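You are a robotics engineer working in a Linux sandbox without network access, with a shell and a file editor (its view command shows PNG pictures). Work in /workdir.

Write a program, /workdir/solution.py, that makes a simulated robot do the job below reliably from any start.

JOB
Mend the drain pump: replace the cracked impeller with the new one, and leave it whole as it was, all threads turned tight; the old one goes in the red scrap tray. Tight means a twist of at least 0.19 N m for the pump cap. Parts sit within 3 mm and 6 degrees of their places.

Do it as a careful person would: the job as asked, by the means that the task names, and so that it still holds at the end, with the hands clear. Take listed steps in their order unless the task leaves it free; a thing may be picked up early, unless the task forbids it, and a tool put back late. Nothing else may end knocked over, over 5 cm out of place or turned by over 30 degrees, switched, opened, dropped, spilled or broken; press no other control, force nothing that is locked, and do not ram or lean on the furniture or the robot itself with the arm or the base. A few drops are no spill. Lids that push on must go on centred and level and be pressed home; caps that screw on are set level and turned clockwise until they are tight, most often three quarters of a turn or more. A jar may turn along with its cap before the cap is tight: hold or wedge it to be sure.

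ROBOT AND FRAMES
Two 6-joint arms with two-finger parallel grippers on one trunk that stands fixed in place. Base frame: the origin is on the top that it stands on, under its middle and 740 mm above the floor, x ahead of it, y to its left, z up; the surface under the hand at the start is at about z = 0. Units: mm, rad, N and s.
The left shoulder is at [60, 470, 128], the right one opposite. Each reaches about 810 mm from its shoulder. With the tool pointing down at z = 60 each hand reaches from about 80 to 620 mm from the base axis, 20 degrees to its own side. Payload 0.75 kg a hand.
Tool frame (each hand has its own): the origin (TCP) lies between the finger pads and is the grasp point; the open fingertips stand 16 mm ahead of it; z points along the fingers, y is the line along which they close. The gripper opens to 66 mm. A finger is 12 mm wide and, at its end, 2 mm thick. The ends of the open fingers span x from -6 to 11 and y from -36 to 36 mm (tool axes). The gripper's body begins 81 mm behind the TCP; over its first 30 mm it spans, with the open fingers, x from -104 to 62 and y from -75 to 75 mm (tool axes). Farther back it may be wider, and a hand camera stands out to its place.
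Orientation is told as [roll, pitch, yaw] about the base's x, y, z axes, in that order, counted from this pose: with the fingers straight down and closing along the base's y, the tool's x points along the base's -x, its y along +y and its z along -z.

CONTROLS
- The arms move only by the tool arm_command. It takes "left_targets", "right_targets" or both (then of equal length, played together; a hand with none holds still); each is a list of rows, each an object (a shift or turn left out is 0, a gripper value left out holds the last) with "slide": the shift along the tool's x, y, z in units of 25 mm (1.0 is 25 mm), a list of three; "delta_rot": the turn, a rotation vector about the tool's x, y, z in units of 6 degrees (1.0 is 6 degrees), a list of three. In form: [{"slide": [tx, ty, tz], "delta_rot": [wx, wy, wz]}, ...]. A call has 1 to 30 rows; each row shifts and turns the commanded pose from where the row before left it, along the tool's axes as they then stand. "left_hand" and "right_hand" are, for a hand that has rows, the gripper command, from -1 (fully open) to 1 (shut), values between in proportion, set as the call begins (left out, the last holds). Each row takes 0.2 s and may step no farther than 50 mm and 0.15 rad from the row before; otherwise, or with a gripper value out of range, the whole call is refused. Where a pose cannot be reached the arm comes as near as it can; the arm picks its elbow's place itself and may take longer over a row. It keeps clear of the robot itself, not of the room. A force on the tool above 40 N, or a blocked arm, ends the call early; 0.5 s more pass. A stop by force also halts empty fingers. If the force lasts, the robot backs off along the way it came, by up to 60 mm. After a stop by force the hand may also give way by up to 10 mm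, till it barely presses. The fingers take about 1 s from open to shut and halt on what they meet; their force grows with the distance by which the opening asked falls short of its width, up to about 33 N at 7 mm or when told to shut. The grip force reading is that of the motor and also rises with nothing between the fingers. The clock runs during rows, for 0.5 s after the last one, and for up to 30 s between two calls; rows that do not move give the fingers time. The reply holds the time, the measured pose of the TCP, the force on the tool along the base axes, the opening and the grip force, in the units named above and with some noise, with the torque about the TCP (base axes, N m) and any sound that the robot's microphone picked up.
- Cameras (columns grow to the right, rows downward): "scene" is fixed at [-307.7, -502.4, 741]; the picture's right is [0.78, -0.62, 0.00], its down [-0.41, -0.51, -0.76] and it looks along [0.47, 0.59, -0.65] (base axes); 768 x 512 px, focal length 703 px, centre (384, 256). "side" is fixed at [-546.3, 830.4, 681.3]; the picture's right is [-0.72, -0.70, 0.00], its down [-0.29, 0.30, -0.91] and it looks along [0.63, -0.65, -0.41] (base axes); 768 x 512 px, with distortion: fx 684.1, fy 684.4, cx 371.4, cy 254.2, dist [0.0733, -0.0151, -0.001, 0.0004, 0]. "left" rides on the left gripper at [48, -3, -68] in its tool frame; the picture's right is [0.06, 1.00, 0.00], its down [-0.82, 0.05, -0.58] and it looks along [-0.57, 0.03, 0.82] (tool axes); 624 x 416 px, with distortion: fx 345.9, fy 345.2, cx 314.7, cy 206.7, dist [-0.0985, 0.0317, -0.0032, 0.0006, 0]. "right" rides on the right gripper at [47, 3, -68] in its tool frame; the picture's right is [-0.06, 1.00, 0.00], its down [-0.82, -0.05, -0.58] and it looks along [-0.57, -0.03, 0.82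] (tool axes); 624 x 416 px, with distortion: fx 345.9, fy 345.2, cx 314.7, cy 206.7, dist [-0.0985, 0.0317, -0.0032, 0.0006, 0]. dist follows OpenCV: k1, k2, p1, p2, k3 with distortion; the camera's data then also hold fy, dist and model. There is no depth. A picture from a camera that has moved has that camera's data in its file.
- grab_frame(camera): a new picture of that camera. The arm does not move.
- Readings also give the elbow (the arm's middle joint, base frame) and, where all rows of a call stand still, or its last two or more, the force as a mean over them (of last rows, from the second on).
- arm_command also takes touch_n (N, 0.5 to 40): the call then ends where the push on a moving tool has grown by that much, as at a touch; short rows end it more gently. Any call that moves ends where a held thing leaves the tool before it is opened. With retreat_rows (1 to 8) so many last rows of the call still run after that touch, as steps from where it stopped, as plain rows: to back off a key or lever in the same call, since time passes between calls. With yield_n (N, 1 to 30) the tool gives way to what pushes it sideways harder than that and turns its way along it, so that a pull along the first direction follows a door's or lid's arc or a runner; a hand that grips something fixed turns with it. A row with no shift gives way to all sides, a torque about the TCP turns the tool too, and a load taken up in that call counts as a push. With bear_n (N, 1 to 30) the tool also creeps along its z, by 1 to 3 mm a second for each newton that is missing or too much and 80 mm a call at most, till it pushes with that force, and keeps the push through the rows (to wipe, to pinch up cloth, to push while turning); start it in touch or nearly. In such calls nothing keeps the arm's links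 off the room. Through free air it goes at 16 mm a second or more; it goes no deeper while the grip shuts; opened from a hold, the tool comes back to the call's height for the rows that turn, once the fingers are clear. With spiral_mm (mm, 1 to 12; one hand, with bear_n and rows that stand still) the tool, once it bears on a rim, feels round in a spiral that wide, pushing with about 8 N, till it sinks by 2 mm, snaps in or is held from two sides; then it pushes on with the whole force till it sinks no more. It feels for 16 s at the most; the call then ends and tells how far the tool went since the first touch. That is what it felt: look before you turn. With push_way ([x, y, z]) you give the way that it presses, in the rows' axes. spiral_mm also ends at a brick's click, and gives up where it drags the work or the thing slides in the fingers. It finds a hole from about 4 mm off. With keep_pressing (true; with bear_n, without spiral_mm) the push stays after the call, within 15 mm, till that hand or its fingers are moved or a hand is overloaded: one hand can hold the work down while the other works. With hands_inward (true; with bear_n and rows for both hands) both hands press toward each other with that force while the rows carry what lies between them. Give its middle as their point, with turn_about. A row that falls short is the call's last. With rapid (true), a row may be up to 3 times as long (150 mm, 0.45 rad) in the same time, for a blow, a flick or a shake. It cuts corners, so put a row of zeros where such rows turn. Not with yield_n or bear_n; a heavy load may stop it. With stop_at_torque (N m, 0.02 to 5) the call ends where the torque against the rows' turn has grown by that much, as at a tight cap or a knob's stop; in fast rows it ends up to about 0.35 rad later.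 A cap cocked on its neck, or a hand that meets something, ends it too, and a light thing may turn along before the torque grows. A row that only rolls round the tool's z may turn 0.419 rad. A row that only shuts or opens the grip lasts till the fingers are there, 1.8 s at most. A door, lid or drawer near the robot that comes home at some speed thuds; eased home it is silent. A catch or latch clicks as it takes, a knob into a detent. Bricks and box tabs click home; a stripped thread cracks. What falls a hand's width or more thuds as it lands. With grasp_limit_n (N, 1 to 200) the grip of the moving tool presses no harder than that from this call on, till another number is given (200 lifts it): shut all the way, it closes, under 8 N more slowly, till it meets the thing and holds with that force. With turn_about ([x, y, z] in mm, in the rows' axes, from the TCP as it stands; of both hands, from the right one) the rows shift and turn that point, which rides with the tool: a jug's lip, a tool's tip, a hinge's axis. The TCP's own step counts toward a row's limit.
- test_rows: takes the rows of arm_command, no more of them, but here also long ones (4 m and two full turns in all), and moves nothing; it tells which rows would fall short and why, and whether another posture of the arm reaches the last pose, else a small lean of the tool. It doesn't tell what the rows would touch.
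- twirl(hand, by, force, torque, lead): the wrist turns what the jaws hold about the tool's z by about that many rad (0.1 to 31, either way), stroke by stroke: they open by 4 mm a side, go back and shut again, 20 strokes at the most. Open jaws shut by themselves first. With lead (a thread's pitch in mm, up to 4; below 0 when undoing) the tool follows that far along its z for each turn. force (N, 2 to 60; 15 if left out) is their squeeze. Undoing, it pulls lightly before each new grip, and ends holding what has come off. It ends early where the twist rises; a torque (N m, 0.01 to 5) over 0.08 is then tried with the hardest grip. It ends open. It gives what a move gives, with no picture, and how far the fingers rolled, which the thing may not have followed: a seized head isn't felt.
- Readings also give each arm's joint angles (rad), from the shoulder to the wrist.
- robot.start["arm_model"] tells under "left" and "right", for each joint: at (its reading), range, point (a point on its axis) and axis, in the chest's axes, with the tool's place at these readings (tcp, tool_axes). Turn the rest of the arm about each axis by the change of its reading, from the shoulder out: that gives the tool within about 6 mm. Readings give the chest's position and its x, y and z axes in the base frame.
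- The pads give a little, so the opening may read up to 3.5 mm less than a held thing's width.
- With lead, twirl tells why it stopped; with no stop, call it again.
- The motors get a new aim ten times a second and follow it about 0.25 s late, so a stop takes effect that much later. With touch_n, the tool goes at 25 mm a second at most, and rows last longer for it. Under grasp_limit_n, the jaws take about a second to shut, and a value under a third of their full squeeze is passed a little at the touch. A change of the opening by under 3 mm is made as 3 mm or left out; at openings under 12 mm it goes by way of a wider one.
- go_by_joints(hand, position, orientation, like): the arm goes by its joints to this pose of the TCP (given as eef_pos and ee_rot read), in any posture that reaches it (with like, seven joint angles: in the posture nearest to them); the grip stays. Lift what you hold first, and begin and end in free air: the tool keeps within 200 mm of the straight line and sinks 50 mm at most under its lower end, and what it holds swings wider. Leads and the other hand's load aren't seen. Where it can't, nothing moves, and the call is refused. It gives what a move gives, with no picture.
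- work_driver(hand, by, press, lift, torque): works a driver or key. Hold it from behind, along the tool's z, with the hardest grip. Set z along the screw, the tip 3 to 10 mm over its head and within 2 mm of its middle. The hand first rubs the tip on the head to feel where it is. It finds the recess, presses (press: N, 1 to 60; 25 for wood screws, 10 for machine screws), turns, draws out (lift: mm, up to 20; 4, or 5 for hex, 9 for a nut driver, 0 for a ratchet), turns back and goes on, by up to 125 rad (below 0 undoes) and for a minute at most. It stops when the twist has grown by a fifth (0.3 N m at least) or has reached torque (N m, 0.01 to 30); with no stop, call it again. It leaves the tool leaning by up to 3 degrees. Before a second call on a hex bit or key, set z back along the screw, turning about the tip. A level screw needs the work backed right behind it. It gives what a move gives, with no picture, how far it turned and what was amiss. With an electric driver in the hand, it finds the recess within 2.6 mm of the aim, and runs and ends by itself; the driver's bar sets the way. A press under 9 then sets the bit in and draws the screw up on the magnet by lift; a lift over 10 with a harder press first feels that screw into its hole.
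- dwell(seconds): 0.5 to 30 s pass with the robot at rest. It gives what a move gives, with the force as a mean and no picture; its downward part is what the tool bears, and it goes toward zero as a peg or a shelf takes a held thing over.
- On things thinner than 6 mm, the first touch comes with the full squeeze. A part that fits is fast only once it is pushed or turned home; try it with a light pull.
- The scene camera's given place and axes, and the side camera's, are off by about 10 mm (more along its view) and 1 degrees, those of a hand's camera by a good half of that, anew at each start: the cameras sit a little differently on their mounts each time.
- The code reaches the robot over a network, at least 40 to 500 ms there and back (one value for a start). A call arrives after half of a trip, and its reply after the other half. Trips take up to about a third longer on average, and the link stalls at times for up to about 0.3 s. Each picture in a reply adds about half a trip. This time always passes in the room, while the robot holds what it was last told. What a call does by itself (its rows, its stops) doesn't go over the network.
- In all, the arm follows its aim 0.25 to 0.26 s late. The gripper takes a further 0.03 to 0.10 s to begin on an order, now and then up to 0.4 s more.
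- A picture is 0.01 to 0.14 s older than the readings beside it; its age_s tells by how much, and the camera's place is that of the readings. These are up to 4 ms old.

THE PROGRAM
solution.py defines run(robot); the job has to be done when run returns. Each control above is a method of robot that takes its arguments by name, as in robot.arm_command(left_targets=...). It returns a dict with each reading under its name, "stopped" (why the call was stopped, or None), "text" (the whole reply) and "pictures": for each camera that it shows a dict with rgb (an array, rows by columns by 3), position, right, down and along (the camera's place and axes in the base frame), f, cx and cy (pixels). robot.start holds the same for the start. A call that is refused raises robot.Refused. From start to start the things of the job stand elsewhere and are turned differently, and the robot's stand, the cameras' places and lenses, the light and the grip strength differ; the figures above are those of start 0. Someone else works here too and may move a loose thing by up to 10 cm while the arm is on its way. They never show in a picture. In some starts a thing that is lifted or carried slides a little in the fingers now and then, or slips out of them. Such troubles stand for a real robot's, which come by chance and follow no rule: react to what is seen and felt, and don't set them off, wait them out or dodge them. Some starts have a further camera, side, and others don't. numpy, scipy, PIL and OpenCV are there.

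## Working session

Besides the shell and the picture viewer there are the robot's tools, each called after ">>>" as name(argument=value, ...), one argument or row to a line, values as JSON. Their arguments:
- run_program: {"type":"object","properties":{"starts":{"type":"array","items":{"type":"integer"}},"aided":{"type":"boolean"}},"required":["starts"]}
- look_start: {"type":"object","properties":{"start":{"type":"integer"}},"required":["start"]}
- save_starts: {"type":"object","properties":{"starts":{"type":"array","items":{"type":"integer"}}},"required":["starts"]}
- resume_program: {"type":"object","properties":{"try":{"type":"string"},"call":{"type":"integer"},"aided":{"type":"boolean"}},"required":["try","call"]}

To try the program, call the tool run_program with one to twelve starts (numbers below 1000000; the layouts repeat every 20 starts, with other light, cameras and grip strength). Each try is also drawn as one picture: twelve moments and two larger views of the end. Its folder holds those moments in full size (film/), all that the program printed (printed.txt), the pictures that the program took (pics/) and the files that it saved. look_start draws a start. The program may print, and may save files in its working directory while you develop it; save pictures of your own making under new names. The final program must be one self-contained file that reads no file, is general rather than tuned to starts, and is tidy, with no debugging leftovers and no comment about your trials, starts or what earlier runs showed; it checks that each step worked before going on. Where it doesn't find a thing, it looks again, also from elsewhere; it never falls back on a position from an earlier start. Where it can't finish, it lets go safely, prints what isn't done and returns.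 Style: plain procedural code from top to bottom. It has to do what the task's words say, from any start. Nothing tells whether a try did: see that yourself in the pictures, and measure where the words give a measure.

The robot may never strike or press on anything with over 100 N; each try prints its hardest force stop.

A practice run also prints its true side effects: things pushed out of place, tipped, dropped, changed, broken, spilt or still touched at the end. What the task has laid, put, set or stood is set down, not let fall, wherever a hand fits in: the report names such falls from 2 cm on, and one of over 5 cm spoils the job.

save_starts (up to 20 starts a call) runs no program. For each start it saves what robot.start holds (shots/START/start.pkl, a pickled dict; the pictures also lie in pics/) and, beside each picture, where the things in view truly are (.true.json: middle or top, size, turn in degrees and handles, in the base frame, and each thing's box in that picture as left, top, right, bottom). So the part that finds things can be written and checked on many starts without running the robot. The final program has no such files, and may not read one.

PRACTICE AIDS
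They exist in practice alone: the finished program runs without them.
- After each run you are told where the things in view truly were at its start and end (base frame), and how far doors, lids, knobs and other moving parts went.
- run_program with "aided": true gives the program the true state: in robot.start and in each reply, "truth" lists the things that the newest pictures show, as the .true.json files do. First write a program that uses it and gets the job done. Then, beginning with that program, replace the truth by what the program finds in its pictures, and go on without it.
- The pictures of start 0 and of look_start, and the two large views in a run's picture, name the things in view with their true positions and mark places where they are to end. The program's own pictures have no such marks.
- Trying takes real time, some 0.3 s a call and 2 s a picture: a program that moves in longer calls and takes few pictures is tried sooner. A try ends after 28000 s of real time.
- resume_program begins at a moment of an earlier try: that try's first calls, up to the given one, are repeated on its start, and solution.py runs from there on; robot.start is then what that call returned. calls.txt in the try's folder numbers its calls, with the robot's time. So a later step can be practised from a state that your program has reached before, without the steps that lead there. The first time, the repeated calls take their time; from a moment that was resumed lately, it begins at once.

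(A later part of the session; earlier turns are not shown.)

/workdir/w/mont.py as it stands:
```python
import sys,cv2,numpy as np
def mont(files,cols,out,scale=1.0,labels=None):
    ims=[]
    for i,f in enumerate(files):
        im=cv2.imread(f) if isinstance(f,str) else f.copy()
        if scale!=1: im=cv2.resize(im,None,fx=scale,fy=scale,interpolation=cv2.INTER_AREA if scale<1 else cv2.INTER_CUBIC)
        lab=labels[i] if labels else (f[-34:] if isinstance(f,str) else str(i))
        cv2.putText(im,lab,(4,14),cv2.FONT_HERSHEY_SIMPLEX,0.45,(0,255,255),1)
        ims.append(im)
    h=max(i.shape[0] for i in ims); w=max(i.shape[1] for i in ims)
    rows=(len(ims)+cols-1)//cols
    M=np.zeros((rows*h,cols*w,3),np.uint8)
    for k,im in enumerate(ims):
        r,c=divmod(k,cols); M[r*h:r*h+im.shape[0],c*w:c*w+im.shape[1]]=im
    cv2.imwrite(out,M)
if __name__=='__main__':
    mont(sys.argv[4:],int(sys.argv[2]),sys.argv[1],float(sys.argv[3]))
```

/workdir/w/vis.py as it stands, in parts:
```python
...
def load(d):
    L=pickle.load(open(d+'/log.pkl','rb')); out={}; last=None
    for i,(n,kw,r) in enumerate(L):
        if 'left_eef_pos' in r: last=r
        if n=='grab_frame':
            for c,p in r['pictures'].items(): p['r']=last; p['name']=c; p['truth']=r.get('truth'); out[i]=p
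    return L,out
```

```bash
cd /workdir; cat w/p4_job.py; cat w/dev.py; cat w/off.py
```

```text
# ---------------------------------------------------------------- handling

def lower(hand, goal):
    """Goes down slowly to a goal, and stops at anything in the way."""
    if follow(hand, line_to(hand, goal, 5.0), touch_n=15):
        raise Trouble("the %s hand met something on its way down" % hand)


def lift(hand, height=TRAVEL_HEIGHT):
    here = tool_pose(hand)
    if here[2, 3] < height:
        move(hand, upright_tool([here[0, 3], here[1, 3], height], yaw_of(here)), step=10)


def take_hold(hand, name, pose, lean=0.0):
    """Shuts the fingers on a part, with the wrist as near to `lean` as the part allows."""
    part = PARTS[name]
    yaw = handy_yaw(hand, pose[:3, 3], yaw_of(pose), min(part["period"], np.pi), lean)
    goal = level(pose[:3, 3], yaw) @ frame(FINGERS_DOWN, part["grip"])
    above = 25.0 if name in PLACES or name == "cap" else 132.0 - goal[2, 3]
    set_jaws(hand, part["jaws"])
    travel(hand, raised(goal, max(above, 25.0)), within=1.5)
    lower(hand, goal)
    move(hand, goal, within=1.0)
    set_jaws(hand, 0)
    ARMS[hand].update(holds=name, hold=seen_from(tool_pose(hand), pose))
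    ARMS[hand]["hold"][1, 3] = 0
    if not 10.5 < opening(hand) < 17.5:
        let_go(hand)
        raise Trouble("the fingers missed the %s" % name)


def let_go(hand):
    """Opens the fingers a little and draws them up."""
    set_jaws(hand, PARTS[ARMS[hand]["holds"]]["jaws"])
    ARMS[hand]["holds"] = None
    lift(hand)


def held_pose(hand):
    return tool_pose(hand) @ ARMS[hand]["hold"]


def tool_for(hand, pose):
    """The tool pose that brings the held part to this pose."""
    return pose @ np.linalg.inv(ARMS[hand]["hold"])


def set_down(hand):
    """Sets the held part down at the place that is noted for it."""
    name = ARMS[hand]["holds"]
    point = PLACES[name][:3, 3] * [1, 1, 0]
    in_tray = any(beyond(tray, PLACES[tray], point) < 0 for tray in ("green tray", "red tray") if tray in PLACES)
    yaw = azimuth(hand, point) + yaw_of(held_pose(hand)) - yaw_of(tool_pose(hand))
    pose = level(point + [0, 0, TRAY_FLOOR * in_tray], yaw)
    travel(hand, tool_for(hand, raised(pose, 40)))
    lower(hand, tool_for(hand, raised(pose, 6)))
    press(hand, 3, rows=5)
    if abs(held_pose(hand)[2, 3] - pose[2, 3]) > 9:
        raise Trouble("the %s does not come to rest" % name)
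    PLACES[name] = level(held_pose(hand)[:3, 3], yaw)
    let_go(hand)


def pick_up(hand, name, pose, place, lean=0.0):
    """Lifts a part; `place` is where it may be set down."""
    take_hold(hand, name, pose, lean)
    PLACES[name] = level(place)
    lift(hand)
    measure_hold(hand)


def ease_down(hand, seat):
    """Lowers the held part toward its seat in short steps, each aimed anew; gives the height that is left."""
    heights = [held_pose(hand)[2, 3] - seat[2, 3]]
    while heights[-1] > 2 and (len(heights) < 4 or heights[-1] < heights[-4] - 2):
        move(hand, tool_for(hand, raised(seat, max(heights[-1] - 2.5, 0))))
        heights.append(held_pose(hand)[2, 3] - seat[2, 3])
    return heights[-1]


def insert(hand, seat, force):
    """Brings the held part over the pump and presses it onto its seat."""
    name = ARMS[hand]["holds"]
    travel(hand, tool_for(hand, raised(seat, 122 - seat[2, 3])), within=2.0)
    measure_hold(hand)
    entry = tool_for(hand, raised(seat, PARTS[name]["entry"] + 6 - seat[2, 3]))
    lower(hand, entry)
    move(hand, entry, within=0.8)
    for _ in range(4):
        if ease_down(hand, seat) < 4:
            press(hand, force)
            return
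        press(hand, 8, spiral_mm=4)
    raise Trouble("the %s does not go in" % name)


def twist(hand, angle, force, step=0.2, **options):
    """Rolls the tool, anticlockwise from above, while it bears down; tells whether a torque stopped it."""
    count = int(abs(angle) / step) + 1
    rows = [{"delta_rot": [0, 0, -angle / count / np.radians(6)]}] * count
    stopped = play(hand, rows, bear_n=force, **options)
    if stopped and "torque" not in stopped:
        raise Trouble("the %s arm was stopped: %s" % (hand, stopped))
    return bool(stopped)


# ---------------------------------------------------------------- the job

def look_around():
    """Finds the pump and the trays, and gives each hand its share of the work."""
    for hand in HANDS:
        park(hand)
    for name in ("pump", "green tray", "red tray"):
        PLACES[name] = next(survey(name, HANDS), None)
        if PLACES[name] is None:
            del PLACES[name]
            raise Trouble("the %s was not found" % name)
    STATE["worker"], STATE["helper"] = sorted(HANDS, key=lambda hand: distance(hand, PLACES["green tray"][:3, 3]))


def get_ready():
    hand = STATE["worker"]
    calibrate_arm(hand)
    PLACES["new impeller"] = find_tray("green tray", hand)
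    find_outside(hand, "new impeller")


def find_cap(hand):
    """The pose of the cap on the pump; keeps count of how far it is unscrewed."""
    pose = find_in_pump(hand, "cap")
    if pose is None:
        raise Trouble("the cap is not on the pump")
    turned = yaw_of(pose) - yaw_of(PLACES["pump"])
    STATE["unscrewed"] += wrapped(turned - STATE["turns"].setdefault("cap", turned) - STATE["unscrewed"])
    return pose


def take_cap_off():
    hand = STATE["worker"]
    room = find_room(hand, "cap", [hand])
    for _ in range(12):
        take_hold(hand, "cap", find_cap(hand), -STROKE / 2)
        left = THREAD_LENGTH - STATE["unscrewed"]
        last = left < STROKE - 1.0
        angle = STROKE if last else min(STROKE, left - 0.8)
        STATE["cap"] = "loose"
        twist(hand, angle, 6)
        STATE["unscrewed"] += angle
        if last:
            PLACES["cap"] = level(room)
            STATE["cap"] = "off"
            lift(hand)
            measure_hold(hand)
            set_down(hand)
            return
        let_go(hand)
    raise Trouble("the cap does not come off")


def take_out(hand, name, place):
    pose = find_in_pump(hand, name)
    if pose is None:
        raise Trouble("the %s is not in the pump" % name)
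    STATE["turns"][name] = yaw_of(pose) - yaw_of(PLACES["pump"])
    pick_up(hand, name, pose, place)
    set_down(hand)


def take_strainer_out():
    hand = STATE["worker"]
    take_out(hand, "strainer", find_room(hand, "strainer", [hand]))


def scrap_old_impeller():
    worker, helper, name = STATE["worker"], STATE["helper"], "cracked impeller"
    if distance(helper, PLACES["pump"][:3, 3]) > REACH:
        take_out(worker, name, find_room(worker, name, HANDS))
    park(worker)
    calibrate_arm(helper)
    tray = find_tray("red tray", helper)
    if name in PLACES:
        pick_up(helper, name, find_outside(helper, name), tray[:3, 3])
        set_down(helper)
    else:
        take_out(helper, name, tray[:3, 3])
    pose = find_outside(helper, name)
    if beyond("red tray", find_tray("red tray", helper), pose[:3, 3]) > -PARTS[name]["radius"]:
        raise Trouble("the cracked impeller is not in the red tray")
    park(helper)
    STATE["turns"]["new impeller"] = STATE["turns"][name]


def put_in(name, force):
    hand, part = STATE["worker"], PARTS[name]
    find_pump(hand)
    pose = find_outside(hand, name)
    pick_up(hand, name, pose, pose[:3, 3])
    seat = seat_of(name)
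    in_hand = yaw_of(held_pose(hand)) - yaw_of(tool_pose(hand))
    seat = level(seat[:3, 3], in_hand + handy_yaw(hand, seat[:3, 3], yaw_of(seat) - in_hand, part["period"]))
    insert(hand, seat, force)
    del PLACES[name]
    let_go(hand)
    if find_in_pump(hand, name) is None:
        raise Trouble("the %s is not in the pump" % name)


def put_cap_on():
    hand, part = STATE["worker"], PARTS["cap"]
    find_pump(hand)
    pose = find_outside(hand, "cap")
    seat = seat_of("cap") @ level([0, 0, 0], STATE["unscrewed"])
    in_hand = handy_yaw(hand, seat[:3, 3], yaw_of(seat), np.pi, STROKE / 2) - yaw_of(seat)
    pick_up(hand, "cap", pose, pose[:3, 3], wrapped(yaw_of(pose) + in_hand - azimuth(hand, pose[:3, 3])))
    insert(hand, raised(seat, THREAD_PITCH * THREAD_LENGTH / (2 * np.pi)), 6)
    del PLACES["cap"]
    STATE["cap"] = "loose"


def screw_cap_home():
    hand = STATE["worker"]
    while STATE["unscrewed"] > 0.6:
        if not ARMS[hand]["holds"]:
            take_hold(hand, "cap", find_cap(hand), STROKE / 2)
        angle = min(STROKE, STATE["unscrewed"] - 0.5)
        twist(hand, -angle, 8, stop_at_torque=0.25)
        STATE["unscrewed"] -= angle
        let_go(hand)
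    find_cap(hand)


def run(robot):
    STATE.update({"robot": robot, "reading": robot.start, "cap": "home", "turns": {}, "unscrewed": 0.0,
                  "fixed cameras": [camera for camera in robot.start["pictures"] if camera not in HANDS]})
    for hand in HANDS:
        set_up_arm(hand, robot.start)
    look_around()
    get_ready()
    take_cap_off()
    take_strainer_out()
    scrap_old_impeller()
    put_in("new impeller", 20)
    put_in("strainer", 10)
    put_cap_on()
    screw_cap_home()

# ---- development harness
import pickle, time, copy, functools, traceback, os
np.set_printoptions(precision=2, suppress=True, linewidth=220)
LOG=[]; DEG=np.array([1,1,1,57.3,57.3,57.3]); DEV={'base':0,'truth':{},'ck':{},'depth':0}
class Proxy:
    def __init__(s,robot):
        s._r=robot; s.start=robot.start; s.Refused=robot.Refused; LOG.clear(); LOG.append(('start',{},robot.start,None)); note(robot.start)
    def __getattr__(s,name):
        f=getattr(s._r,name)
        def g(**kw):
            r=f(**kw); note(r); keep=dict(r)
            if name=='grab_frame':
                keep['pictures']={c:{**p,'rgb':cv2.imencode('.png',p['rgb'])[1]} for c,p in r['pictures'].items()}
            LOG.append((name,kw,keep,snapshot() if name=='grab_frame' else None))
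            if name!='grab_frame' and extra(r): print('      [%d] !! %s'%(ncall(),extra(r)))
            return r
        return g
def snapshot():
    return copy.deepcopy({'ARMS':ARMS,'PLACES':PLACES,'WOOD':WOOD,'STATE':{k:v for k,v in STATE.items() if k not in ('robot','reading','watch')}})
def ncall(): return DEV['base']+len(LOG)-1
def note(r):
    for o in r.get('truth') or []: DEV['truth'][o['name']]=o
def extra(r):
    return [l for l in r['text'].split('\n') if l and not l.startswith(('t:','left_','right_','chest','left joints allow','right joints allow'))] or ''
def say(*a): print('  '*DEV['depth']+'[%d t=%.0f]'%(ncall(),STATE['reading']['t']),*a)
def ps(T):
    if T is None: return 'None'
    return '(%.1f %.1f %.1f | %.1f tilt %.1f)'%(*T[:3,3],np.degrees(yaw_of(T)),np.degrees(np.arccos(min(1,abs(T[2,2])))))
TN={'pump':'drain pump','cap':'pump cap','strainer':'coin strainer','green tray':'green spares tray','red tray':'red scrap tray'}
def ts(name):
    o=DEV['truth'].get(TN.get(name,name))
    return '' if o is None else 'true(%.0f %.0f %.0f | %.0f tilt %s)'%(o['centre'][0],o['centre'][1],o['foot_top_z'][0],o['yaw'],o.get('tilt'))
def hs(h):
    r=STATE['reading']
    return 'tool%s F=%s T=%s op=%s'%(ps(tool_pose(h)),r[h+'_wrist_force'],r[h+'_ft_torque'],r[h+'_opening'])
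def wrap(name,after=None,nest=False):
    f=globals().get(name)
    if f is None: return
    @functools.wraps(f)
    def g(*a,**k):
        lab=name+str([x for x in a if isinstance(x,(str,int,float))])+(str(k) if k else '')
        if nest:
            say('>',lab); DEV['ck'][ncall()]=(lab,snapshot()); DEV['depth']+=1
        try: out=f(*a,**k)
        except Exception as e:
            if nest: DEV['depth']-=1
            say(lab,'RAISED',repr(e)); raise
        if nest: DEV['depth']-=1
        if after:
            m=after(out,*a,**k)
            if m is not None: say(lab,m)
        return out
    globals()[name]=g
def hold_text(h):
    H=np.linalg.inv(ARMS[h]['hold']); return 'tcp in part %s tilt %s'%(H[:3,3],np.degrees(ARMS[h]['hold'][:2,2]))
wrap('find_pump',lambda o,h:'%s %s off=%s'%(ps(PLACES['pump']),ts('pump'),np.degrees(ARMS[h]['offset'])))
wrap('weigh_sighting',lambda o,h,*a,**k:None if o else 'REJECTED')
wrap('fit_pump',lambda o,*a:None if o else 'NONE')
wrap('calibrate_mount',lambda o,h:'%s %s'%(o,ARMS[h]['mount'][:3,3]))
wrap('calibrate_arm',lambda o,h:'%s %s off=%s'%(ps(PLACES['pump']),ts('pump'),np.degrees(ARMS[h]['offset'])))
wrap('find_tray',lambda o,n,h:ps(o)+ts(n))
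wrap('find_outside',lambda o,h,n:ps(o)+ts(n))
wrap('find_in_pump',lambda o,h,n:ps(o)+ts(n))
wrap('find_cap',lambda o,h:'unscrewed %.1f'%np.degrees(STATE['unscrewed']))
wrap('find_room',lambda o,*a:o)
wrap('colour_share',lambda o,*a:'%.2f'%o)
wrap('fit_part',lambda o,*a:None if o is not None else 'NONE')
wrap('measure_hold',lambda o,h:hold_text(h)+' held'+ps(held_pose(h))+ts(ARMS[h]['holds']))
wrap('take_hold',lambda o,h,*a:hs(h)+' '+hold_text(h))
wrap('press',lambda o,h,*a,**k:hs(h)+(' held'+ps(held_pose(h)) if ARMS[h]['holds'] else ''))
wrap('lower',lambda o,h,g:'err %s'%(own_gap(tool_pose(h),g)*DEG))
wrap('move',lambda o,h,g,step=25,within=None:None if within is None and not DEV.get('v') else 'err %s'%(own_gap(tool_pose(h),g)*DEG))
wrap('ease_down',lambda o,h,*a:'left %.1f '%o+hs(h)+' held'+ps(held_pose(h)))
wrap('twist',lambda o,h,*a,**k:'%s '%o+hs(h))
for n in ('look_around','get_ready','take_cap_off','take_strainer_out','scrap_old_impeller','put_in','put_cap_on','screw_cap_home','set_down','pick_up','make_safe','shift_pump','attempt'): wrap(n,nest=True)
_run=run
def finish():
    pickle.dump(LOG,open('log.pkl','wb')); pickle.dump(DEV['ck'],open('ck.pkl','wb'))
def resume(robot,snap,base):
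    DEV['base']=base; robot=Proxy(robot)
    ARMS.update(snap['ARMS']); PLACES.update(snap['PLACES']); WOOD.update(snap['WOOD']); STATE.update(snap['STATE'],robot=robot,reading=robot.start)
def run(robot):
    try: _run(Proxy(robot))
    except Exception: traceback.print_exc(file=__import__('sys').stdout)
    finally: finish()

def resumed(try_,call,body):
    def run(robot):
        ck=pickle.load(open('/workdir/runs/%s/ck.pkl'%try_,'rb')); resume(robot,ck[call][1],call)
        try: body()
        except Exception: traceback.print_exc(file=__import__('sys').stdout)
        finally: mark('end'); finish()
    return run
def mark(lab): say('mark',lab); DEV['ck'][ncall()]=(lab,snapshot())
import sys,pickle,os; sys.path.insert(0,'w')
for f in ('p0_const','p1_motion','p2_vision','p3_find','p4_job'):
    if os.path.exists(f'w/{f}.py'): exec(compile(open(f'w/{f}.py').read(),f,'exec'))
from mont import mont
from scipy.optimize import least_squares
np.set_printoptions(precision=2, suppress=True, linewidth=220)
inv=np.linalg.inv
D=np.array([1,1,1,57.3,57.3,57.3])
def mk(camera,p):
    if 'r' in p: STATE['reading']=p['r']
    v=view_of(camera,p); v['rgb']=p['rgb']; return v
def loadlog(d):
    L=pickle.load(open(d+'/log.pkl','rb')); out={}; last=None
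    for i,(n,kw,r) in enumerate(L):
        if 'left_eef_pos' in r: last=r
        if n=='grab_frame':
            for c,p in r['pictures'].items(): p['r']=last; p['name']=c; p['truth']=r.get('truth'); out[i]=p
    return L,out
def boot(st):
    STATE['reading']=st; WOOD.clear(); PLACES.clear()
    for h in HANDS: set_up_arm(h,st)
def drawfit(v,pose,shape,s=1,gamma=0.7,im=None):
    if im is None:
        im=(255*(v['rgb'][...,::-1]/255)**gamma).astype(np.uint8); im[v['clear']<0.5,0]=90
        im=cv2.resize(im,None,fx=s,fy=s,interpolation=cv2.INTER_CUBIC)
    for o in shape['outlines']:
        P,E,A,n=trace(v,pose,o,shape['bodies'],2.0); U=project(v,carry_over(pose,P))
        eye=inv(pose)[:3,3]; Q=o['points'].copy(); Q[((eye-Q)*o['normals']).sum(1)>0,2]-=o['depth']
        for u in project(v,carry_over(pose,Q)): cv2.circle(im,tuple(int(x) for x in ((u+.5)*s-.5)*16),12,(0,0,255),-1,cv2.LINE_AA,4)
        for u,e,a in zip(U,E,A): cv2.circle(im,tuple(int(x) for x in ((e+.5)*s-.5)*16),18,(0,255,0) if abs((u-e)@a)<0.9 else (0,200,255),-1,cv2.LINE_AA,4)
    return im
def truth(r,name):
    for o in r.get('truth') or []:
        if o['name']==name: return o
def tpose(o): return level(list(o['centre'][:2])+[o['foot_top_z'][0]],np.radians(o['yaw']))
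def classpic(v):
    im=np.zeros(v['light'].shape+(3,),np.uint8)+128
    for n,c in dict(wood=(140,190,220),navy=(200,60,0),teal=(200,200,0),green=(0,170,0),red=(0,0,220),brown=(20,70,140),white=(255,255,255),black=(0,0,0)).items(): im[v[n]>0.5]=c
    return im
def fit_dims(items, make, x0, doubt, reaches=(5,3,2), fixed_prior=None):
    """items: list of (view, pose in camera); make(x)->shape"""
    x=np.array(x0,float); n=len(x); ch=np.zeros((len(items),6))
    for reach in reaches:
        T=[]
        for (v,g),c in zip(items,ch):
            sh=make(x); pose=nudged(g,c); row=[]
            for k,o in enumerate(sh['outlines']):
                Pp,E,A,_=trace(v,pose,o,sh['bodies'],reach)
                eye=inv(pose)[:3,3]; Q=o['points'].copy(); low=((eye-Q)*o['normals']).sum(1)>0; Q[low,2]-=o['depth']
                idx=np.array([np.argmin(np.linalg.norm(Q-p,axis=1)) for p in Pp],int)
                row.append((k,idx,low[idx],E,A))
            T.append(row)
        def res(z):
            sh=make(z[:n]); out=[(z[:n]-x0)/(fixed_prior if fixed_prior is not None else 3.0)]
            for j,((v,g),row) in enumerate(zip(items,T)):
                c=z[n+6*j:n+6*j+6]; pose=nudged(g,c); out.append(c/doubt)
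                for k,idx,low,E,A in row:
                    if len(idx)==0: continue
                    o=sh['outlines'][k]; Q=o['points'][idx].copy(); Q[low,2]-=o['depth']
                    out.append(((project(v,carry_over(pose,Q))-E)*A).sum(1)/0.4)
            return np.concatenate(out)
        s=least_squares(res,np.r_[x,ch.ravel()],loss='cauchy',x_scale='jac')
        x=s.x[:n]; ch=s.x[n:].reshape(-1,6)
        print(reach,x,'median',np.median(abs(s.fun))*0.4)
    return x,[nudged(g,c) for (v,g),c in zip(items,ch)]

def loadrun(d):
    """new-format logs: returns LOG and dict index -> picture (with reading and snapshot)"""
    L=pickle.load(open(d+'/log.pkl','rb')); out={}; last=None
    for i,(n,kw,r,snap) in enumerate(L):
        if 'left_eef_pos' in r: last=r
        if n=='grab_frame':
            for c,p in r['pictures'].items():
                p['png']=p['rgb']; p['r']=last; p['name']=c; p['truth']=r.get('truth'); p['snap']=snap; out[i]=p
    return L,out
import copy
def restore(p):
    s=copy.deepcopy(p['snap'])
    for d,k in ((ARMS,'ARMS'),(PLACES,'PLACES'),(WOOD,'WOOD'),(STATE,'STATE')): d.clear(); d.update(s[k])
    p=dict(p); p['rgb']=cv2.imdecode(p['png'],1)
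    return mk(p['name'],p)
def rectify(v,pose,z,span,cell=0.25):
    pts=grid((0,0),span,cell,z); px=project(v,carry_over(inv(v['pose'])@pose,pts))
    return cv2.remap(v['rgb'][...,::-1].copy(),px[...,0].astype(np.float32),px[...,1].astype(np.float32),cv2.INTER_CUBIC)
```

View /workdir/start0/pics/000_scene.png

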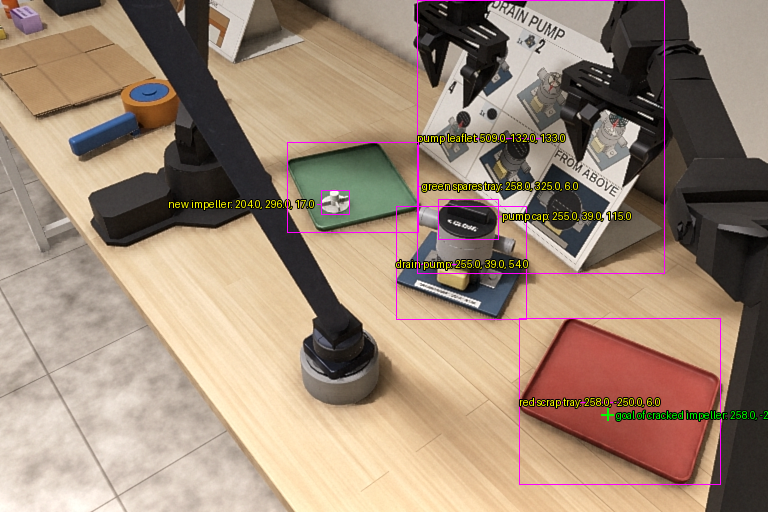

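```bash
cd /workdir; ls runs/016_start0 runs/016_start0/film; cat runs/015_start0/printed.txt | cut -c1-220 | head -150; ls shots
```

```text
runs/016_start0:
calls.txt
ck.pkl
film
film.png
log.pkl
pics
printed.txt
solution.py

runs/016_start0/film:
00_0s.png
01_25s.png
02_50s.png
03_93s.png
04_120s.png
05_151s.png
06_190s.png
07_238s.png
08_297s.png
09_414s.png
10_512s.png
11_612s.png
[0 t=0] > look_around[]
[5 t=6] > get_ready[]
  [7 t=10] calibrate_mount['left'] True [ 41.1   -7.09 -71.8 ]
  [12 t=16] find_pump['left'] (259.7 41.6 0.0 | 113.7 tilt 0.0) true(255 39 0 | -66 tilt 0) off=[ 0.    0.11  0.08 -2.01 -0.27 -3.11]
  [22 t=29] calibrate_arm['left'] (260.6 43.5 0.0 | 115.0 tilt 0.0) true(255 39 0 | -66 tilt 0) off=[-0.05 -0.03  0.33 -2.02 -0.32 -1.65]
  [26 t=34] find_tray['green tray', 'left'] (268.0 328.0 0.0 | 72.0 tilt 0.0)true(258 325 0 | -108 tilt 0)
  [32 t=40] colour_share['new impeller'] 0.97
  [32 t=40] find_outside['left', 'new impeller'] (206.7 299.3 2.4 | -17.5 tilt 0.0)true(204 296 4 | -108 tilt 0)
[32 t=40] > take_cap_off[]
  [35 t=44] find_room['left', 'cap'] [200.56 173.46   0.  ]
  [38 t=47] find_pump['left'] (260.6 43.8 0.0 | 114.9 tilt 0.0) true(255 39 0 | -66 tilt 0) off=[-0.05 -0.03  0.31 -2.03 -0.3  -1.63]
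  [38 t=47] colour_share['cap'] 0.94
  [38 t=47] find_in_pump['left', 'cap'] (260.7 43.8 97.7 | -65.8 tilt 0.0)true(255 39 98 | -66 tilt 0)
  [38 t=47] find_cap['left'] unscrewed 0.0
  [41 t=51] move['left']{'step': 30, 'within': 1.5} err [-0.28  0.08 -0.81  0.13 -0.13 -0.18]
  [42 t=53] lower['left'] err [ 2.87  0.3   3.43 -0.2   0.64  0.36]
  [46 t=57] move['left']{'within': 1.0} err [ 0.11 -0.06 -0.52 -0.11 -0.07  0.01]
  [47 t=58] take_hold['left', 'cap', np.float64(-1.239183768915974)] tool(260.4 43.2 134.0 | -65.9 tilt 0.0) F=[1.0, -5.1, 0.3] T=[0.14, 0.16, -0.02] op=13.0 tcp in part [ 0.42 -0.   36.29] tilt [-0.05  0.01]
  [48 t=62] twist['left', np.float64(2.478367537831948), 6] False tool(260.1 44.0 135.0 | 74.9 tilt 1.0) F=[0.8, -2.0, 10.7] T=[0.57, 0.14, -0.09] op=13.0
  [54 t=72] find_pump['left'] (260.8 43.5 0.0 | 114.9 tilt 0.0) true(255 39 0 | -66 tilt 0) off=[-0.05 -0.03  0.31 -2.03 -0.3  -1.63]
  [54 t=72] colour_share['cap'] 0.97
  [54 t=72] find_in_pump['left', 'cap'] (260.8 43.6 98.9 | 75.0 tilt 0.0)true(255 39 99 | 74 tilt 0)
  [54 t=72] find_cap['left'] unscrewed 140.9
  [57 t=77] move['left']{'step': 30, 'within': 1.5} err [ 0.46 -1.1  -1.04 -0.06  0.07  0.03]
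  [58 t=79] lower['left'] err [ 2.35 -2.02  2.37  0.29  0.25  0.41]
  [59 t=80] move['left']{'within': 1.0} err [ 0.45 -0.06 -1.11 -0.03 -0.04 -0.42]
  [60 t=81] take_hold['left', 'cap', np.float64(-1.239183768915974)] tool(260.3 43.5 134.4 | -105.4 tilt 0.2) F=[4.1, -8.0, 0.3] T=[0.1, -0.01, -0.02] op=13.0 tcp in part [-0.19 -0.12 35.47] tilt [ 0.04 -0.2 ]
  [61 t=84] twist['left', np.float64(2.478367537831948), 6] False tool(259.7 43.5 135.4 | 35.5 tilt 1.1) F=[1.3, -2.3, 7.7] T=[0.47, -0.04, -0.08] op=13.0
  [66 t=93] find_pump['left'] (260.7 43.8 0.0 | 115.0 tilt 0.0) true(255 39 0 | -66 tilt 0) off=[-0.05 -0.02  0.32 -2.03 -0.3  -1.63]
  [66 t=93] colour_share['cap'] 0.95
  [66 t=93] find_in_pump['left', 'cap'] (260.8 43.8 100.1 | -144.4 tilt 0.0)true(255 39 100 | -145 tilt 0)
  [66 t=93] find_cap['left'] unscrewed 281.4
  [68 t=98] move['left']{'step': 30, 'within': 1.5} err [-0.03  0.73 -1.7  -0.55 -0.25 -0.15]
  [69 t=100] lower['left'] err [-0.17 -0.95 -0.19  0.03 -0.08 -0.01]
  [70 t=101] move['left']{'within': 1.0} err [-0.66  0.44  0.48  0.04  0.15  0.27]
  [71 t=102] take_hold['left', 'cap', np.float64(-1.239183768915974)] tool(261.1 44.2 136.4 | -143.8 tilt 0.4) F=[1.7, -4.8, -0.4] T=[-0.02, -0.17, 0.0] op=13.0 tcp in part [-0.56 -0.22 36.29] tilt [-0.15  0.34]
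  [72 t=106] twist['left', np.float64(2.478367537831948), 6] False tool(258.7 43.6 137.4 | -2.7 tilt 1.4) F=[1.7, -4.4, 10.3] T=[0.56, 0.13, -0.04] op=13.0
  [78 t=113] find_pump['left'] (260.8 44.0 0.0 | 114.9 tilt 0.0) true(255 39 0 | -66 tilt 0) off=[-0.05 -0.02  0.32 -2.03 -0.3  -1.63]
  [78 t=113] colour_share['cap'] 0.97
  [78 t=113] find_in_pump['left', 'cap'] (260.9 43.9 101.2 | -2.9 tilt 0.0)true(255 39 102 | -3 tilt 0)
  [78 t=113] find_cap['left'] unscrewed 422.9
  [80 t=120] move['left']{'step': 30, 'within': 1.5} err [ 0.56  0.53 -1.49 -0.61  0.09  0.22]
  [81 t=122] lower['left'] err [ 0.28 -1.36  1.58  0.47 -0.1  -0.1 ]
  [82 t=123] move['left']{'within': 1.0} err [ 0.34 -0.34 -0.1   0.19 -0.04  0.07]
  [83 t=124] take_hold['left', 'cap', np.float64(-1.239183768915974)] tool(260.9 43.4 137.4 | 177.1 tilt 0.2) F=[-0.6, -2.6, 4.6] T=[0.01, 0.0, 0.01] op=13.0 tcp in part [-0.03  0.12 36.2 ] tilt [0.09 0.19]
  [84 t=127] twist['left', np.float64(2.478367537831948), 6] False tool(259.7 43.9 138.7 | -41.6 tilt 0.2) F=[-2.6, 4.4, 2.6] T=[-0.03, -0.2, -0.05] op=13.0
  [89 t=133] find_pump['left'] (260.9 43.7 0.0 | 114.9 tilt 0.0) true(255 39 0 | -66 tilt 0) off=[-0.05 -0.01  0.32 -2.03 -0.3  -1.63]
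  [89 t=133] colour_share['cap'] 0.96
  [89 t=133] find_in_pump['left', 'cap'] (260.9 43.7 102.5 | 138.8 tilt 0.0)true(255 39 103 | 138 tilt 0)
  [89 t=133] find_cap['left'] unscrewed 564.6
  [92 t=141] move['left']{'step': 30, 'within': 1.5} err [ 0.06  0.98 -1.19 -0.12  0.24  0.04]
  [93 t=143] lower['left'] err [-1.77 -1.09  3.48  0.34 -0.47  0.4 ]
  [94 t=144] move['left']{'within': 1.0} err [-0.69 -0.48 -1.09  0.17 -0.15 -0.42]
  [95 t=146] take_hold['left', 'cap', np.float64(-1.239183768915974)] tool(261.2 42.9 137.8 | 138.4 tilt 0.1) F=[0.2, 0.9, 3.5] T=[-0.04, 0.1, -0.03] op=13.0 tcp in part [-0.7  -0.03 35.32] tilt [0.09 0.05]
  [96 t=149] twist['left', np.float64(2.478367537831948), 6] False tool(259.9 44.8 139.1 | -80.6 tilt 0.3) F=[-1.7, 4.8, 8.3] T=[0.02, -0.02, -0.08] op=13.0
  [101 t=154] find_pump['left'] (260.4 43.6 0.0 | 114.9 tilt 0.0) true(255 39 0 | -66 tilt 0) off=[-0.05 -0.01  0.33 -2.03 -0.29 -1.63]
  [101 t=154] colour_share['cap'] 0.95
  [101 t=154] find_in_pump['left', 'cap'] (260.6 43.8 103.5 | -80.3 tilt 0.0)true(255 39 104 | -81 tilt 0)
  [101 t=154] find_cap['left'] unscrewed 705.6
  [104 t=158] move['left']{'step': 30, 'within': 1.5} err [-0.56  0.25 -1.46 -0.16 -0.09  0.1 ]
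  [105 t=160] lower['left'] err [ 2.34 -0.31  4.97  0.19  0.19  0.15]
  [108 t=163] move['left']{'within': 1.0} err [ 0.19 -0.53 -0.02  0.06 -0.06 -0.45]
  [109 t=164] take_hold['left', 'cap', np.float64(-1.239183768915974)] tool(260.2 42.9 140.4 | -81.0 tilt 0.2) F=[1.1, -4.3, -0.8] T=[0.1, 0.14, 0.0] op=13.0 tcp in part [ 0.74 -0.08 36.88] tilt [-0.11  0.12]
  [110 t=168] twist['left', np.float64(2.478367537831948), 6] False tool(260.3 44.1 141.3 | 60.2 tilt 1.1) F=[-1.1, 0.2, 11.2] T=[0.59, 0.02, -0.09] op=13.0
  [116 t=178] find_pump['left'] (260.8 43.7 0.0 | 115.0 tilt 0.0) true(255 39 0 | -66 tilt 0) off=[-0.05 -0.01  0.33 -2.03 -0.29 -1.63]
  [116 t=178] colour_share['cap'] 0.98
  [116 t=178] find_in_pump['left', 'cap'] (260.8 43.8 104.7 | 60.7 tilt 0.0)true(255 39 105 | 60 tilt 0)
  [116 t=178] find_cap['left'] unscrewed 846.5
  [118 t=182] move['left']{'step': 30, 'within': 1.5} err [ 0.05  0.13 -2.17 -0.23 -0.31 -0.01]
  [119 t=184] lower['left'] err [ 0.43 -1.79 -0.48  0.22  0.14 -0.22]
  [121 t=186] move['left']{'within': 1.0} err [-0.35 -0.55  0.73  0.28  0.14 -0.11]
  [122 t=187] take_hold['left', 'cap', np.float64(-1.239183768915974)] tool(260.6 44.1 141.9 | -119.7 tilt 0.1) F=[-2.9, 9.9, -0.6] T=[-0.28, -0.05, 0.04] op=13.0 tcp in part [ 0.08  0.07 37.23] tilt [-0.09  0.1 ]
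  [123 t=190] twist['left', np.float64(2.478367537831948), 6] False tool(259.6 42.7 142.2 | 21.3 tilt 0.5) F=[-0.7, 0.1, 14.3] T=[0.54, 0.11, -0.12] op=13.0
  [125 t=192] measure_hold['left'] tcp in part [ 0.6   0.22 36.53] tilt [-0.25 -0.03] held(259.1 45.6 119.0 | -157.3 tilt 0.7)true(254 41 118 | -159 tilt 1)
  [125 t=192] > set_down['left']
    [129 t=200] lower['left'] err [ 1.27 -0.42  1.06  0.06 -0.33  0.  ]
    [130 t=202] press['left', 3]{'rows': 5} tool(201.3 173.1 38.0 | -64.7 tilt 0.1) F=[0.4, -1.1, 3.2] T=[0.2, 0.05, -0.05] op=13.0 held(201.7 172.9 1.5 | 115.7 tilt 0.3)
[132 t=207] > take_strainer_out[]
  [134 t=208] find_room['left', 'strainer'] [100.76 163.67   0.  ]
  [137 t=212] find_pump['left'] (260.5 43.9 0.0 | 114.9 tilt 0.0) true(255 39 0 | -66 tilt 0) off=[-0.05 -0.01  0.29 -2.02 -0.23 -1.64]
  [140 t=215] colour_share['strainer'] 0.75
  [140 t=215] find_in_pump['left', 'strainer'] (260.5 43.9 88.0 | 115.4 tilt 0.0)true(255 39 88 | -66 tilt 0)
  [140 t=215] > pick_up['left', 'strainer']
    [143 t=219] move['left']{'step': 30, 'within': 1.5} err [-0.35 -0.46 -0.34 -0.01  0.13  0.09]
    [144 t=220] lower['left'] err [2.19 0.17 3.49 0.09 0.02 0.03]
    [145 t=222] move['left']{'within': 1.0} err [ 0.06  0.42 -2.42 -0.04 -0.27  0.01]
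    [146 t=222] take_hold['left', 'strainer', 0.0] tool(261.1 41.9 108.3 | -64.6 tilt 0.1) F=[4.0, -10.5, 0.8] T=[0.16, 0.08, 0.01] op=12.4 tcp in part [-2.09 -0.02 20.28] tilt [ 0.1  -0.04]
    [148 t=224] measure_hold['left'] tcp in part [-2.17  0.01 19.52] tilt [ 0.  -0.1] held(259.7 46.7 142.5 | 115.3 tilt 0.5)true(255 42 141 | -66 tilt 0)
  [148 t=224] > set_down['left']
    [151 t=231] lower['left'] err [-0.26 -0.01 -1.47  0.23 -0.5   0.23]
    [152 t=233] press['left', 3]{'rows': 5} tool(101.1 161.2 20.4 | -82.1 tilt 0.2) F=[0.5, 1.5, 9.0] T=[0.11, 0.12, -0.12] op=12.4 held(100.9 163.4 0.8 | 97.8 tilt 0.2)
[154 t=238] > scrap_old_impeller[]
  [156 t=240] find_room['left', 'cracked impeller'] [160.54 -56.05   0.  ]
  [159 t=243] find_pump['left'] (260.7 44.0 0.0 | 115.0 tilt 0.0) true(255 39 0 | -66 tilt 0) off=[-0.05 -0.02  0.27 -2.02 -0.19 -1.64]
  [162 t=246] colour_share['cracked impeller'] 0.96
  [162 t=246] find_in_pump['left', 'cracked impeller'] (260.7 44.0 60.0 | 115.8 tilt 0.0)true(255 39 60 | -66 tilt 0)
  [162 t=246] > pick_up['left', 'cracked impeller']
    [165 t=250] move['left']{'step': 30, 'within': 1.5} err [ 0.13  0.06 -0.68 -0.01  0.04  0.37]
    [166 t=252] lower['left'] err [ 1.04  0.62  2.55 -0.04  0.48 -0.14]
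    [169 t=255] move['left']{'within': 1.0} err [ 0.55 -0.35 -0.96 -0.22  0.31 -0.04]
    [170 t=256] take_hold['left', 'cracked impeller', 0.0] tool(261.2 41.9 92.3 | -64.1 tilt 0.5) F=[0.6, -3.1, -0.8] T=[-0.16, -0.17, -0.05] op=13.5 tcp in part [-2.16 -0.26 32.3 ] tilt [-0.27 -0.45]
    [172 t=259] measure_hold['left'] tcp in part [-2.46 -0.32 31.48] tilt [-0.58 -0.51] held(259.4 44.9 130.9 | 115.9 tilt 1.0)true(255 40 130 | -66 tilt 1)
  [172 t=259] > set_down['left']
    [175 t=265] lower['left'] err [ 0.39  0.66 -0.29 -0.1  -0.11 -0.3 ]
    [176 t=266] press['left', 3]{'rows': 5} tool(160.9 -59.4 33.2 | -79.4 tilt 1.0) F=[0.7, -1.0, 7.7] T=[0.36, -0.09, 0.0] op=13.5 held(160.1 -57.2 1.7 | 100.5 tilt 0.3)
  [181 t=276] calibrate_mount['right'] True [ 51.62   2.97 -74.77]
  [184 t=281] find_pump['right'] (260.7 37.4 0.0 | 113.5 tilt 0.0) true(255 39 0 | -66 tilt 0) off=[ 0.   -0.13 -0.1  -0.58 -1.13  0.06]
  [194 t=295] calibrate_arm['right'] (260.5 37.9 0.0 | 114.3 tilt 0.0) true(255 39 0 | -66 tilt 0) off=[ 0.   -0.24  0.05 -0.69 -1.29 -0.76]
  [198 t=299] find_tray['red tray', 'right'] (264.0 -248.0 0.0 | 112.0 tilt 0.0)true(258 -250 0 | -70 tilt 0)
  [203 t=305] colour_share['cracked impeller'] 0.73
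  [203 t=305] find_outside['right', 'cracked impeller'] (161.1 -61.3 -0.2 | 7.7 tilt 0.0)true(155 -60 0 | -81 tilt 0)
  [203 t=305] > pick_up['right', 'cracked impeller']
    [205 t=308] move['right']{'step': 30, 'within': 1.5} err [-0.94 -0.57 -0.12  0.   -0.2  -0.34]
    [206 t=310] lower['right'] err [ 3.27  1.87  1.52 -0.11  0.31 -0.01]
    [208 t=312] move['right']{'within': 1.0} err [-0.27 -0.24  0.2  -0.05 -0.14  0.16]
    [209 t=313] take_hold['right', 'cracked impeller', 0.0] tool(160.7 -59.5 33.3 | 97.8 tilt 0.3) F=[2.6, 9.2, 0.1] T=[-0.21, 0.06, 0.03] op=13.5 tcp in part [-0.1   1.81 33.53] tilt [-0.2  -0.16]
    [211 t=317] measure_hold['right'] tcp in part [-0.13  1.21 33.71] tilt [-0.48 -0.12] held(160.7 -63.8 127.5 | 7.5 tilt 1.1)true(155 -62 128 | -81 tilt 1)
  [211 t=317] > set_down['right']
    [214 t=323] lower['right'] err [-0.89  1.03  1.22 -0.01 -0.09 -0.09]
    [215 t=325] press['right', 3]{'rows': 5} tool(265.1 -247.6 39.7 | 47.5 tilt 0.4) F=[1.3, 0.9, 3.0] T=[-0.13, 0.21, -0.06] op=13.5 held(264.3 -248.7 6.0 | -42.6 tilt 0.1)
  [222 t=334] fit_part['cracked impeller'] NONE
  [226 t=338] fit_part['cracked impeller'] NONE
  [231 t=343] fit_part['cracked impeller'] NONE
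  [235 t=347] colour_share['cracked impeller'] 0.67
  [235 t=347] find_outside['right', 'cracked impeller'] (263.9 -249.1 4.6 | -41.6 tilt 0.0)true(258 -248 4 | -131 tilt 0)
  [239 t=351] find_tray['red tray', 'right'] (264.0 -252.0 0.0 | 112.0 tilt 0.0)true(258 -250 0 | -70 tilt 0)
[240 t=354] > put_in['new impeller', 10]
  [243 t=358] find_pump['left'] (260.5 44.0 0.0 | 114.9 tilt 0.0) true(255 39 0 | -66 tilt 0) off=[-0.05 -0.02  0.26 -2.03 -0.17 -1.63]
  [248 t=364] colour_share['new impeller'] 0.99
  [248 t=364] find_outside['left', 'new impeller'] (206.4 299.3 2.4 | -17.5 tilt 0.0)true(204 296 4 | -108 tilt 0)
  [248 t=364] > pick_up['left', 'new impeller']
    [251 t=369] move['left']{'step': 30, 'within': 1.5} err [-1.19  0.03 -0.51 -0.02 -0.04  0.03]
    [252 t=371] lower['left'] err [ 3.39  1.31  2.56 -0.27  0.29 -0.13]
    [253 t=372] move['left']{'within': 1.0} err [ 0.42  0.21 -0.07  0.21  0.18  0.6 ]
    [254 t=373] take_hold['left', 'new impeller', 0.0] tool(208.7 298.2 34.8 | -17.2 tilt 0.5) F=[1.2, -0.3, 7.2] T=[0.06, 0.18, 0.03] op=13.5 tcp in part [ 2.49 -0.11 32.44] tilt [-0.4   0.21]
    [256 t=376] measure_hold['left'] tcp in part [ 3.02 -0.15 31.11] tilt [-0.68  0.23] held(204.7 302.1 133.7 | -17.7 tilt 0.6)true(203 298 134 | -109 tilt 0)
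  [258 t=380] move['left']{'step': 30, 'within': 2.0} err [ 1.42 -0.12 -0.03 -0.2   0.02 -0.23]
  [259 t=380] measure_hold['left'] tcp in part [ 3.03 -0.06 30.86] tilt [-0.81  0.22] held(261.0 42.7 122.2 | -64.5 tilt 0.2)true(256 38 121 | -156 tilt 0)
  [260 t=384] lower['left'] err [ 0.21  0.27  2.28 -0.05  0.02  0.07]
  [261 t=385] move['left']{'within': 0.7} err [-0.1   0.39  0.09 -0.05  0.08  0.17]
  [262 t=388] press['left', 10]{'rows': 15} tool(261.1 40.3 92.2 | -63.9 tilt 1.4) F=[0.4, 1.1, 14.5] T=[0.31, 0.16, -0.02] op=13.5 held(260.0 42.8 61.3 | -64.2 tilt 0.5)
  [267 t=395] find_pump['left'] (260.8 44.4 0.0 | 114.9 tilt 0.0) true(255 39 0 | -66 tilt 0) off=[-0.05 -0.02  0.25 -2.03 -0.15 -1.63]
  [270 t=398] colour_share['new impeller'] 0.75
  [270 t=398] find_in_pump['left', 'new impeller'] (260.8 44.4 60.0 | 117.2 tilt 0.0)true(255 39 60 | -155 tilt 0)
[270 t=398] > put_in['strainer', 5]
  [274 t=401] find_pump['left'] (260.2 44.5 0.0 | 114.9 tilt 0.0) true(255 39 0 | -66 tilt 0) off=[-0.05 -0.01  0.25 -2.02 -0.14 -1.64]
  [279 t=406] colour_share['strainer'] 0.54
  [279 t=406] find_outside['left', 'strainer'] (97.1 162.1 0.9 | 7.3 tilt 0.0)true(93 160 0 | -83 tilt 0)
  [279 t=406] > pick_up['left', 'strainer']
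    [282 t=410] move['left']{'step': 30, 'within': 1.5} err [-0.36 -0.41 -0.24 -0.14 -0.13  0.3 ]
0
1
10
11
12
13
14
15
16
17
18
19
2
3
4
5
6
7
8
9
```

```bash
cd /workdir; ls shots/0 shots/0/pics; cat shots/0/pics/000_scene.true.json | head -80; python3 - <<'E'
import json,numpy as np
for s in range(20):
    T={}
    import glob
    for f in glob.glob(f'shots/{s}/pics/*.true.json'):
        d=json.load(open(f))
        for o in (d if isinstance(d,list) else d.get('things',[])): T[o['name']]=o
    print(s,' | '.join('%s (%d,%d) %d'%(n[:9],o['centre'][0],o['centre'][1],o['yaw']) for n,o in sorted(T.items())))
E
```

```text
shots/0:
pics
start.pkl

shots/0/pics:
000_left.json
000_left.png
000_left.true.json
000_right.json
000_right.png
000_right.true.json
000_scene.json
000_scene.png
000_scene.true.json
000_side.json
000_side.png
000_side.true.json
{"time_s": 0.0, "things": [{"name": "drain pump", "centre": [255.0, 39.0, 54.0], "size": [160.0, 130.0, 108.0], "yaw": -66.0, "tilt": 0, "foot_top_z": [0.0, 108.0], "box": [396, 206, 526, 319]}, {"name": "new impeller", "centre": [204.0, 296.0, 17.0], "size": [48.0, 48.0, 26.0], "yaw": -108.0, "tilt": 0, "foot_top_z": [4.0, 30.0], "box": [321, 190, 349, 214]}, {"name": "pump cap", "centre": [255.0, 39.0, 115.0], "size": [84.0, 84.0, 34.0], "yaw": -66.0, "tilt": 0, "foot_top_z": [98.0, 132.0], "handles": [[255.0, 39.0, 123.0]], "box": [438, 199, 498, 239]}, {"name": "pump scrap", "top": [258.0, -250.0, 4.0], "size": [204.0, 174.0], "yaw": -70.0}, {"name": "pump leaflet", "centre": [509.0, 132.0, 133.0], "size": [420.0, 193.0, 265.0], "yaw": -95.0, "tilt": 0, "foot_top_z": [0.0, 265.0], "box": [417, 0, 664, 273]}, {"name": "red scrap tray", "centre": [258.0, -250.0, 6.0], "size": [210.0, 180.0, 12.0], "yaw": -70.0, "tilt": 0, "foot_top_z":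 [0.0, 12.0], "box": [519, 318, 720, 484]}, {"name": "green spares tray", "centre": [258.0, 325.0, 6.0], "size": [210.0, 180.0, 12.0], "yaw": -108.0, "tilt": 0, "foot_top_z": [0.0, 12.0], "box": [287, 142, 418, 232]}]}Traceback (most recent call last):
  File "<stdin>", line 8, in <module>
  File "<stdin>", line 8, in <genexpr>
KeyError: 'centre'
```

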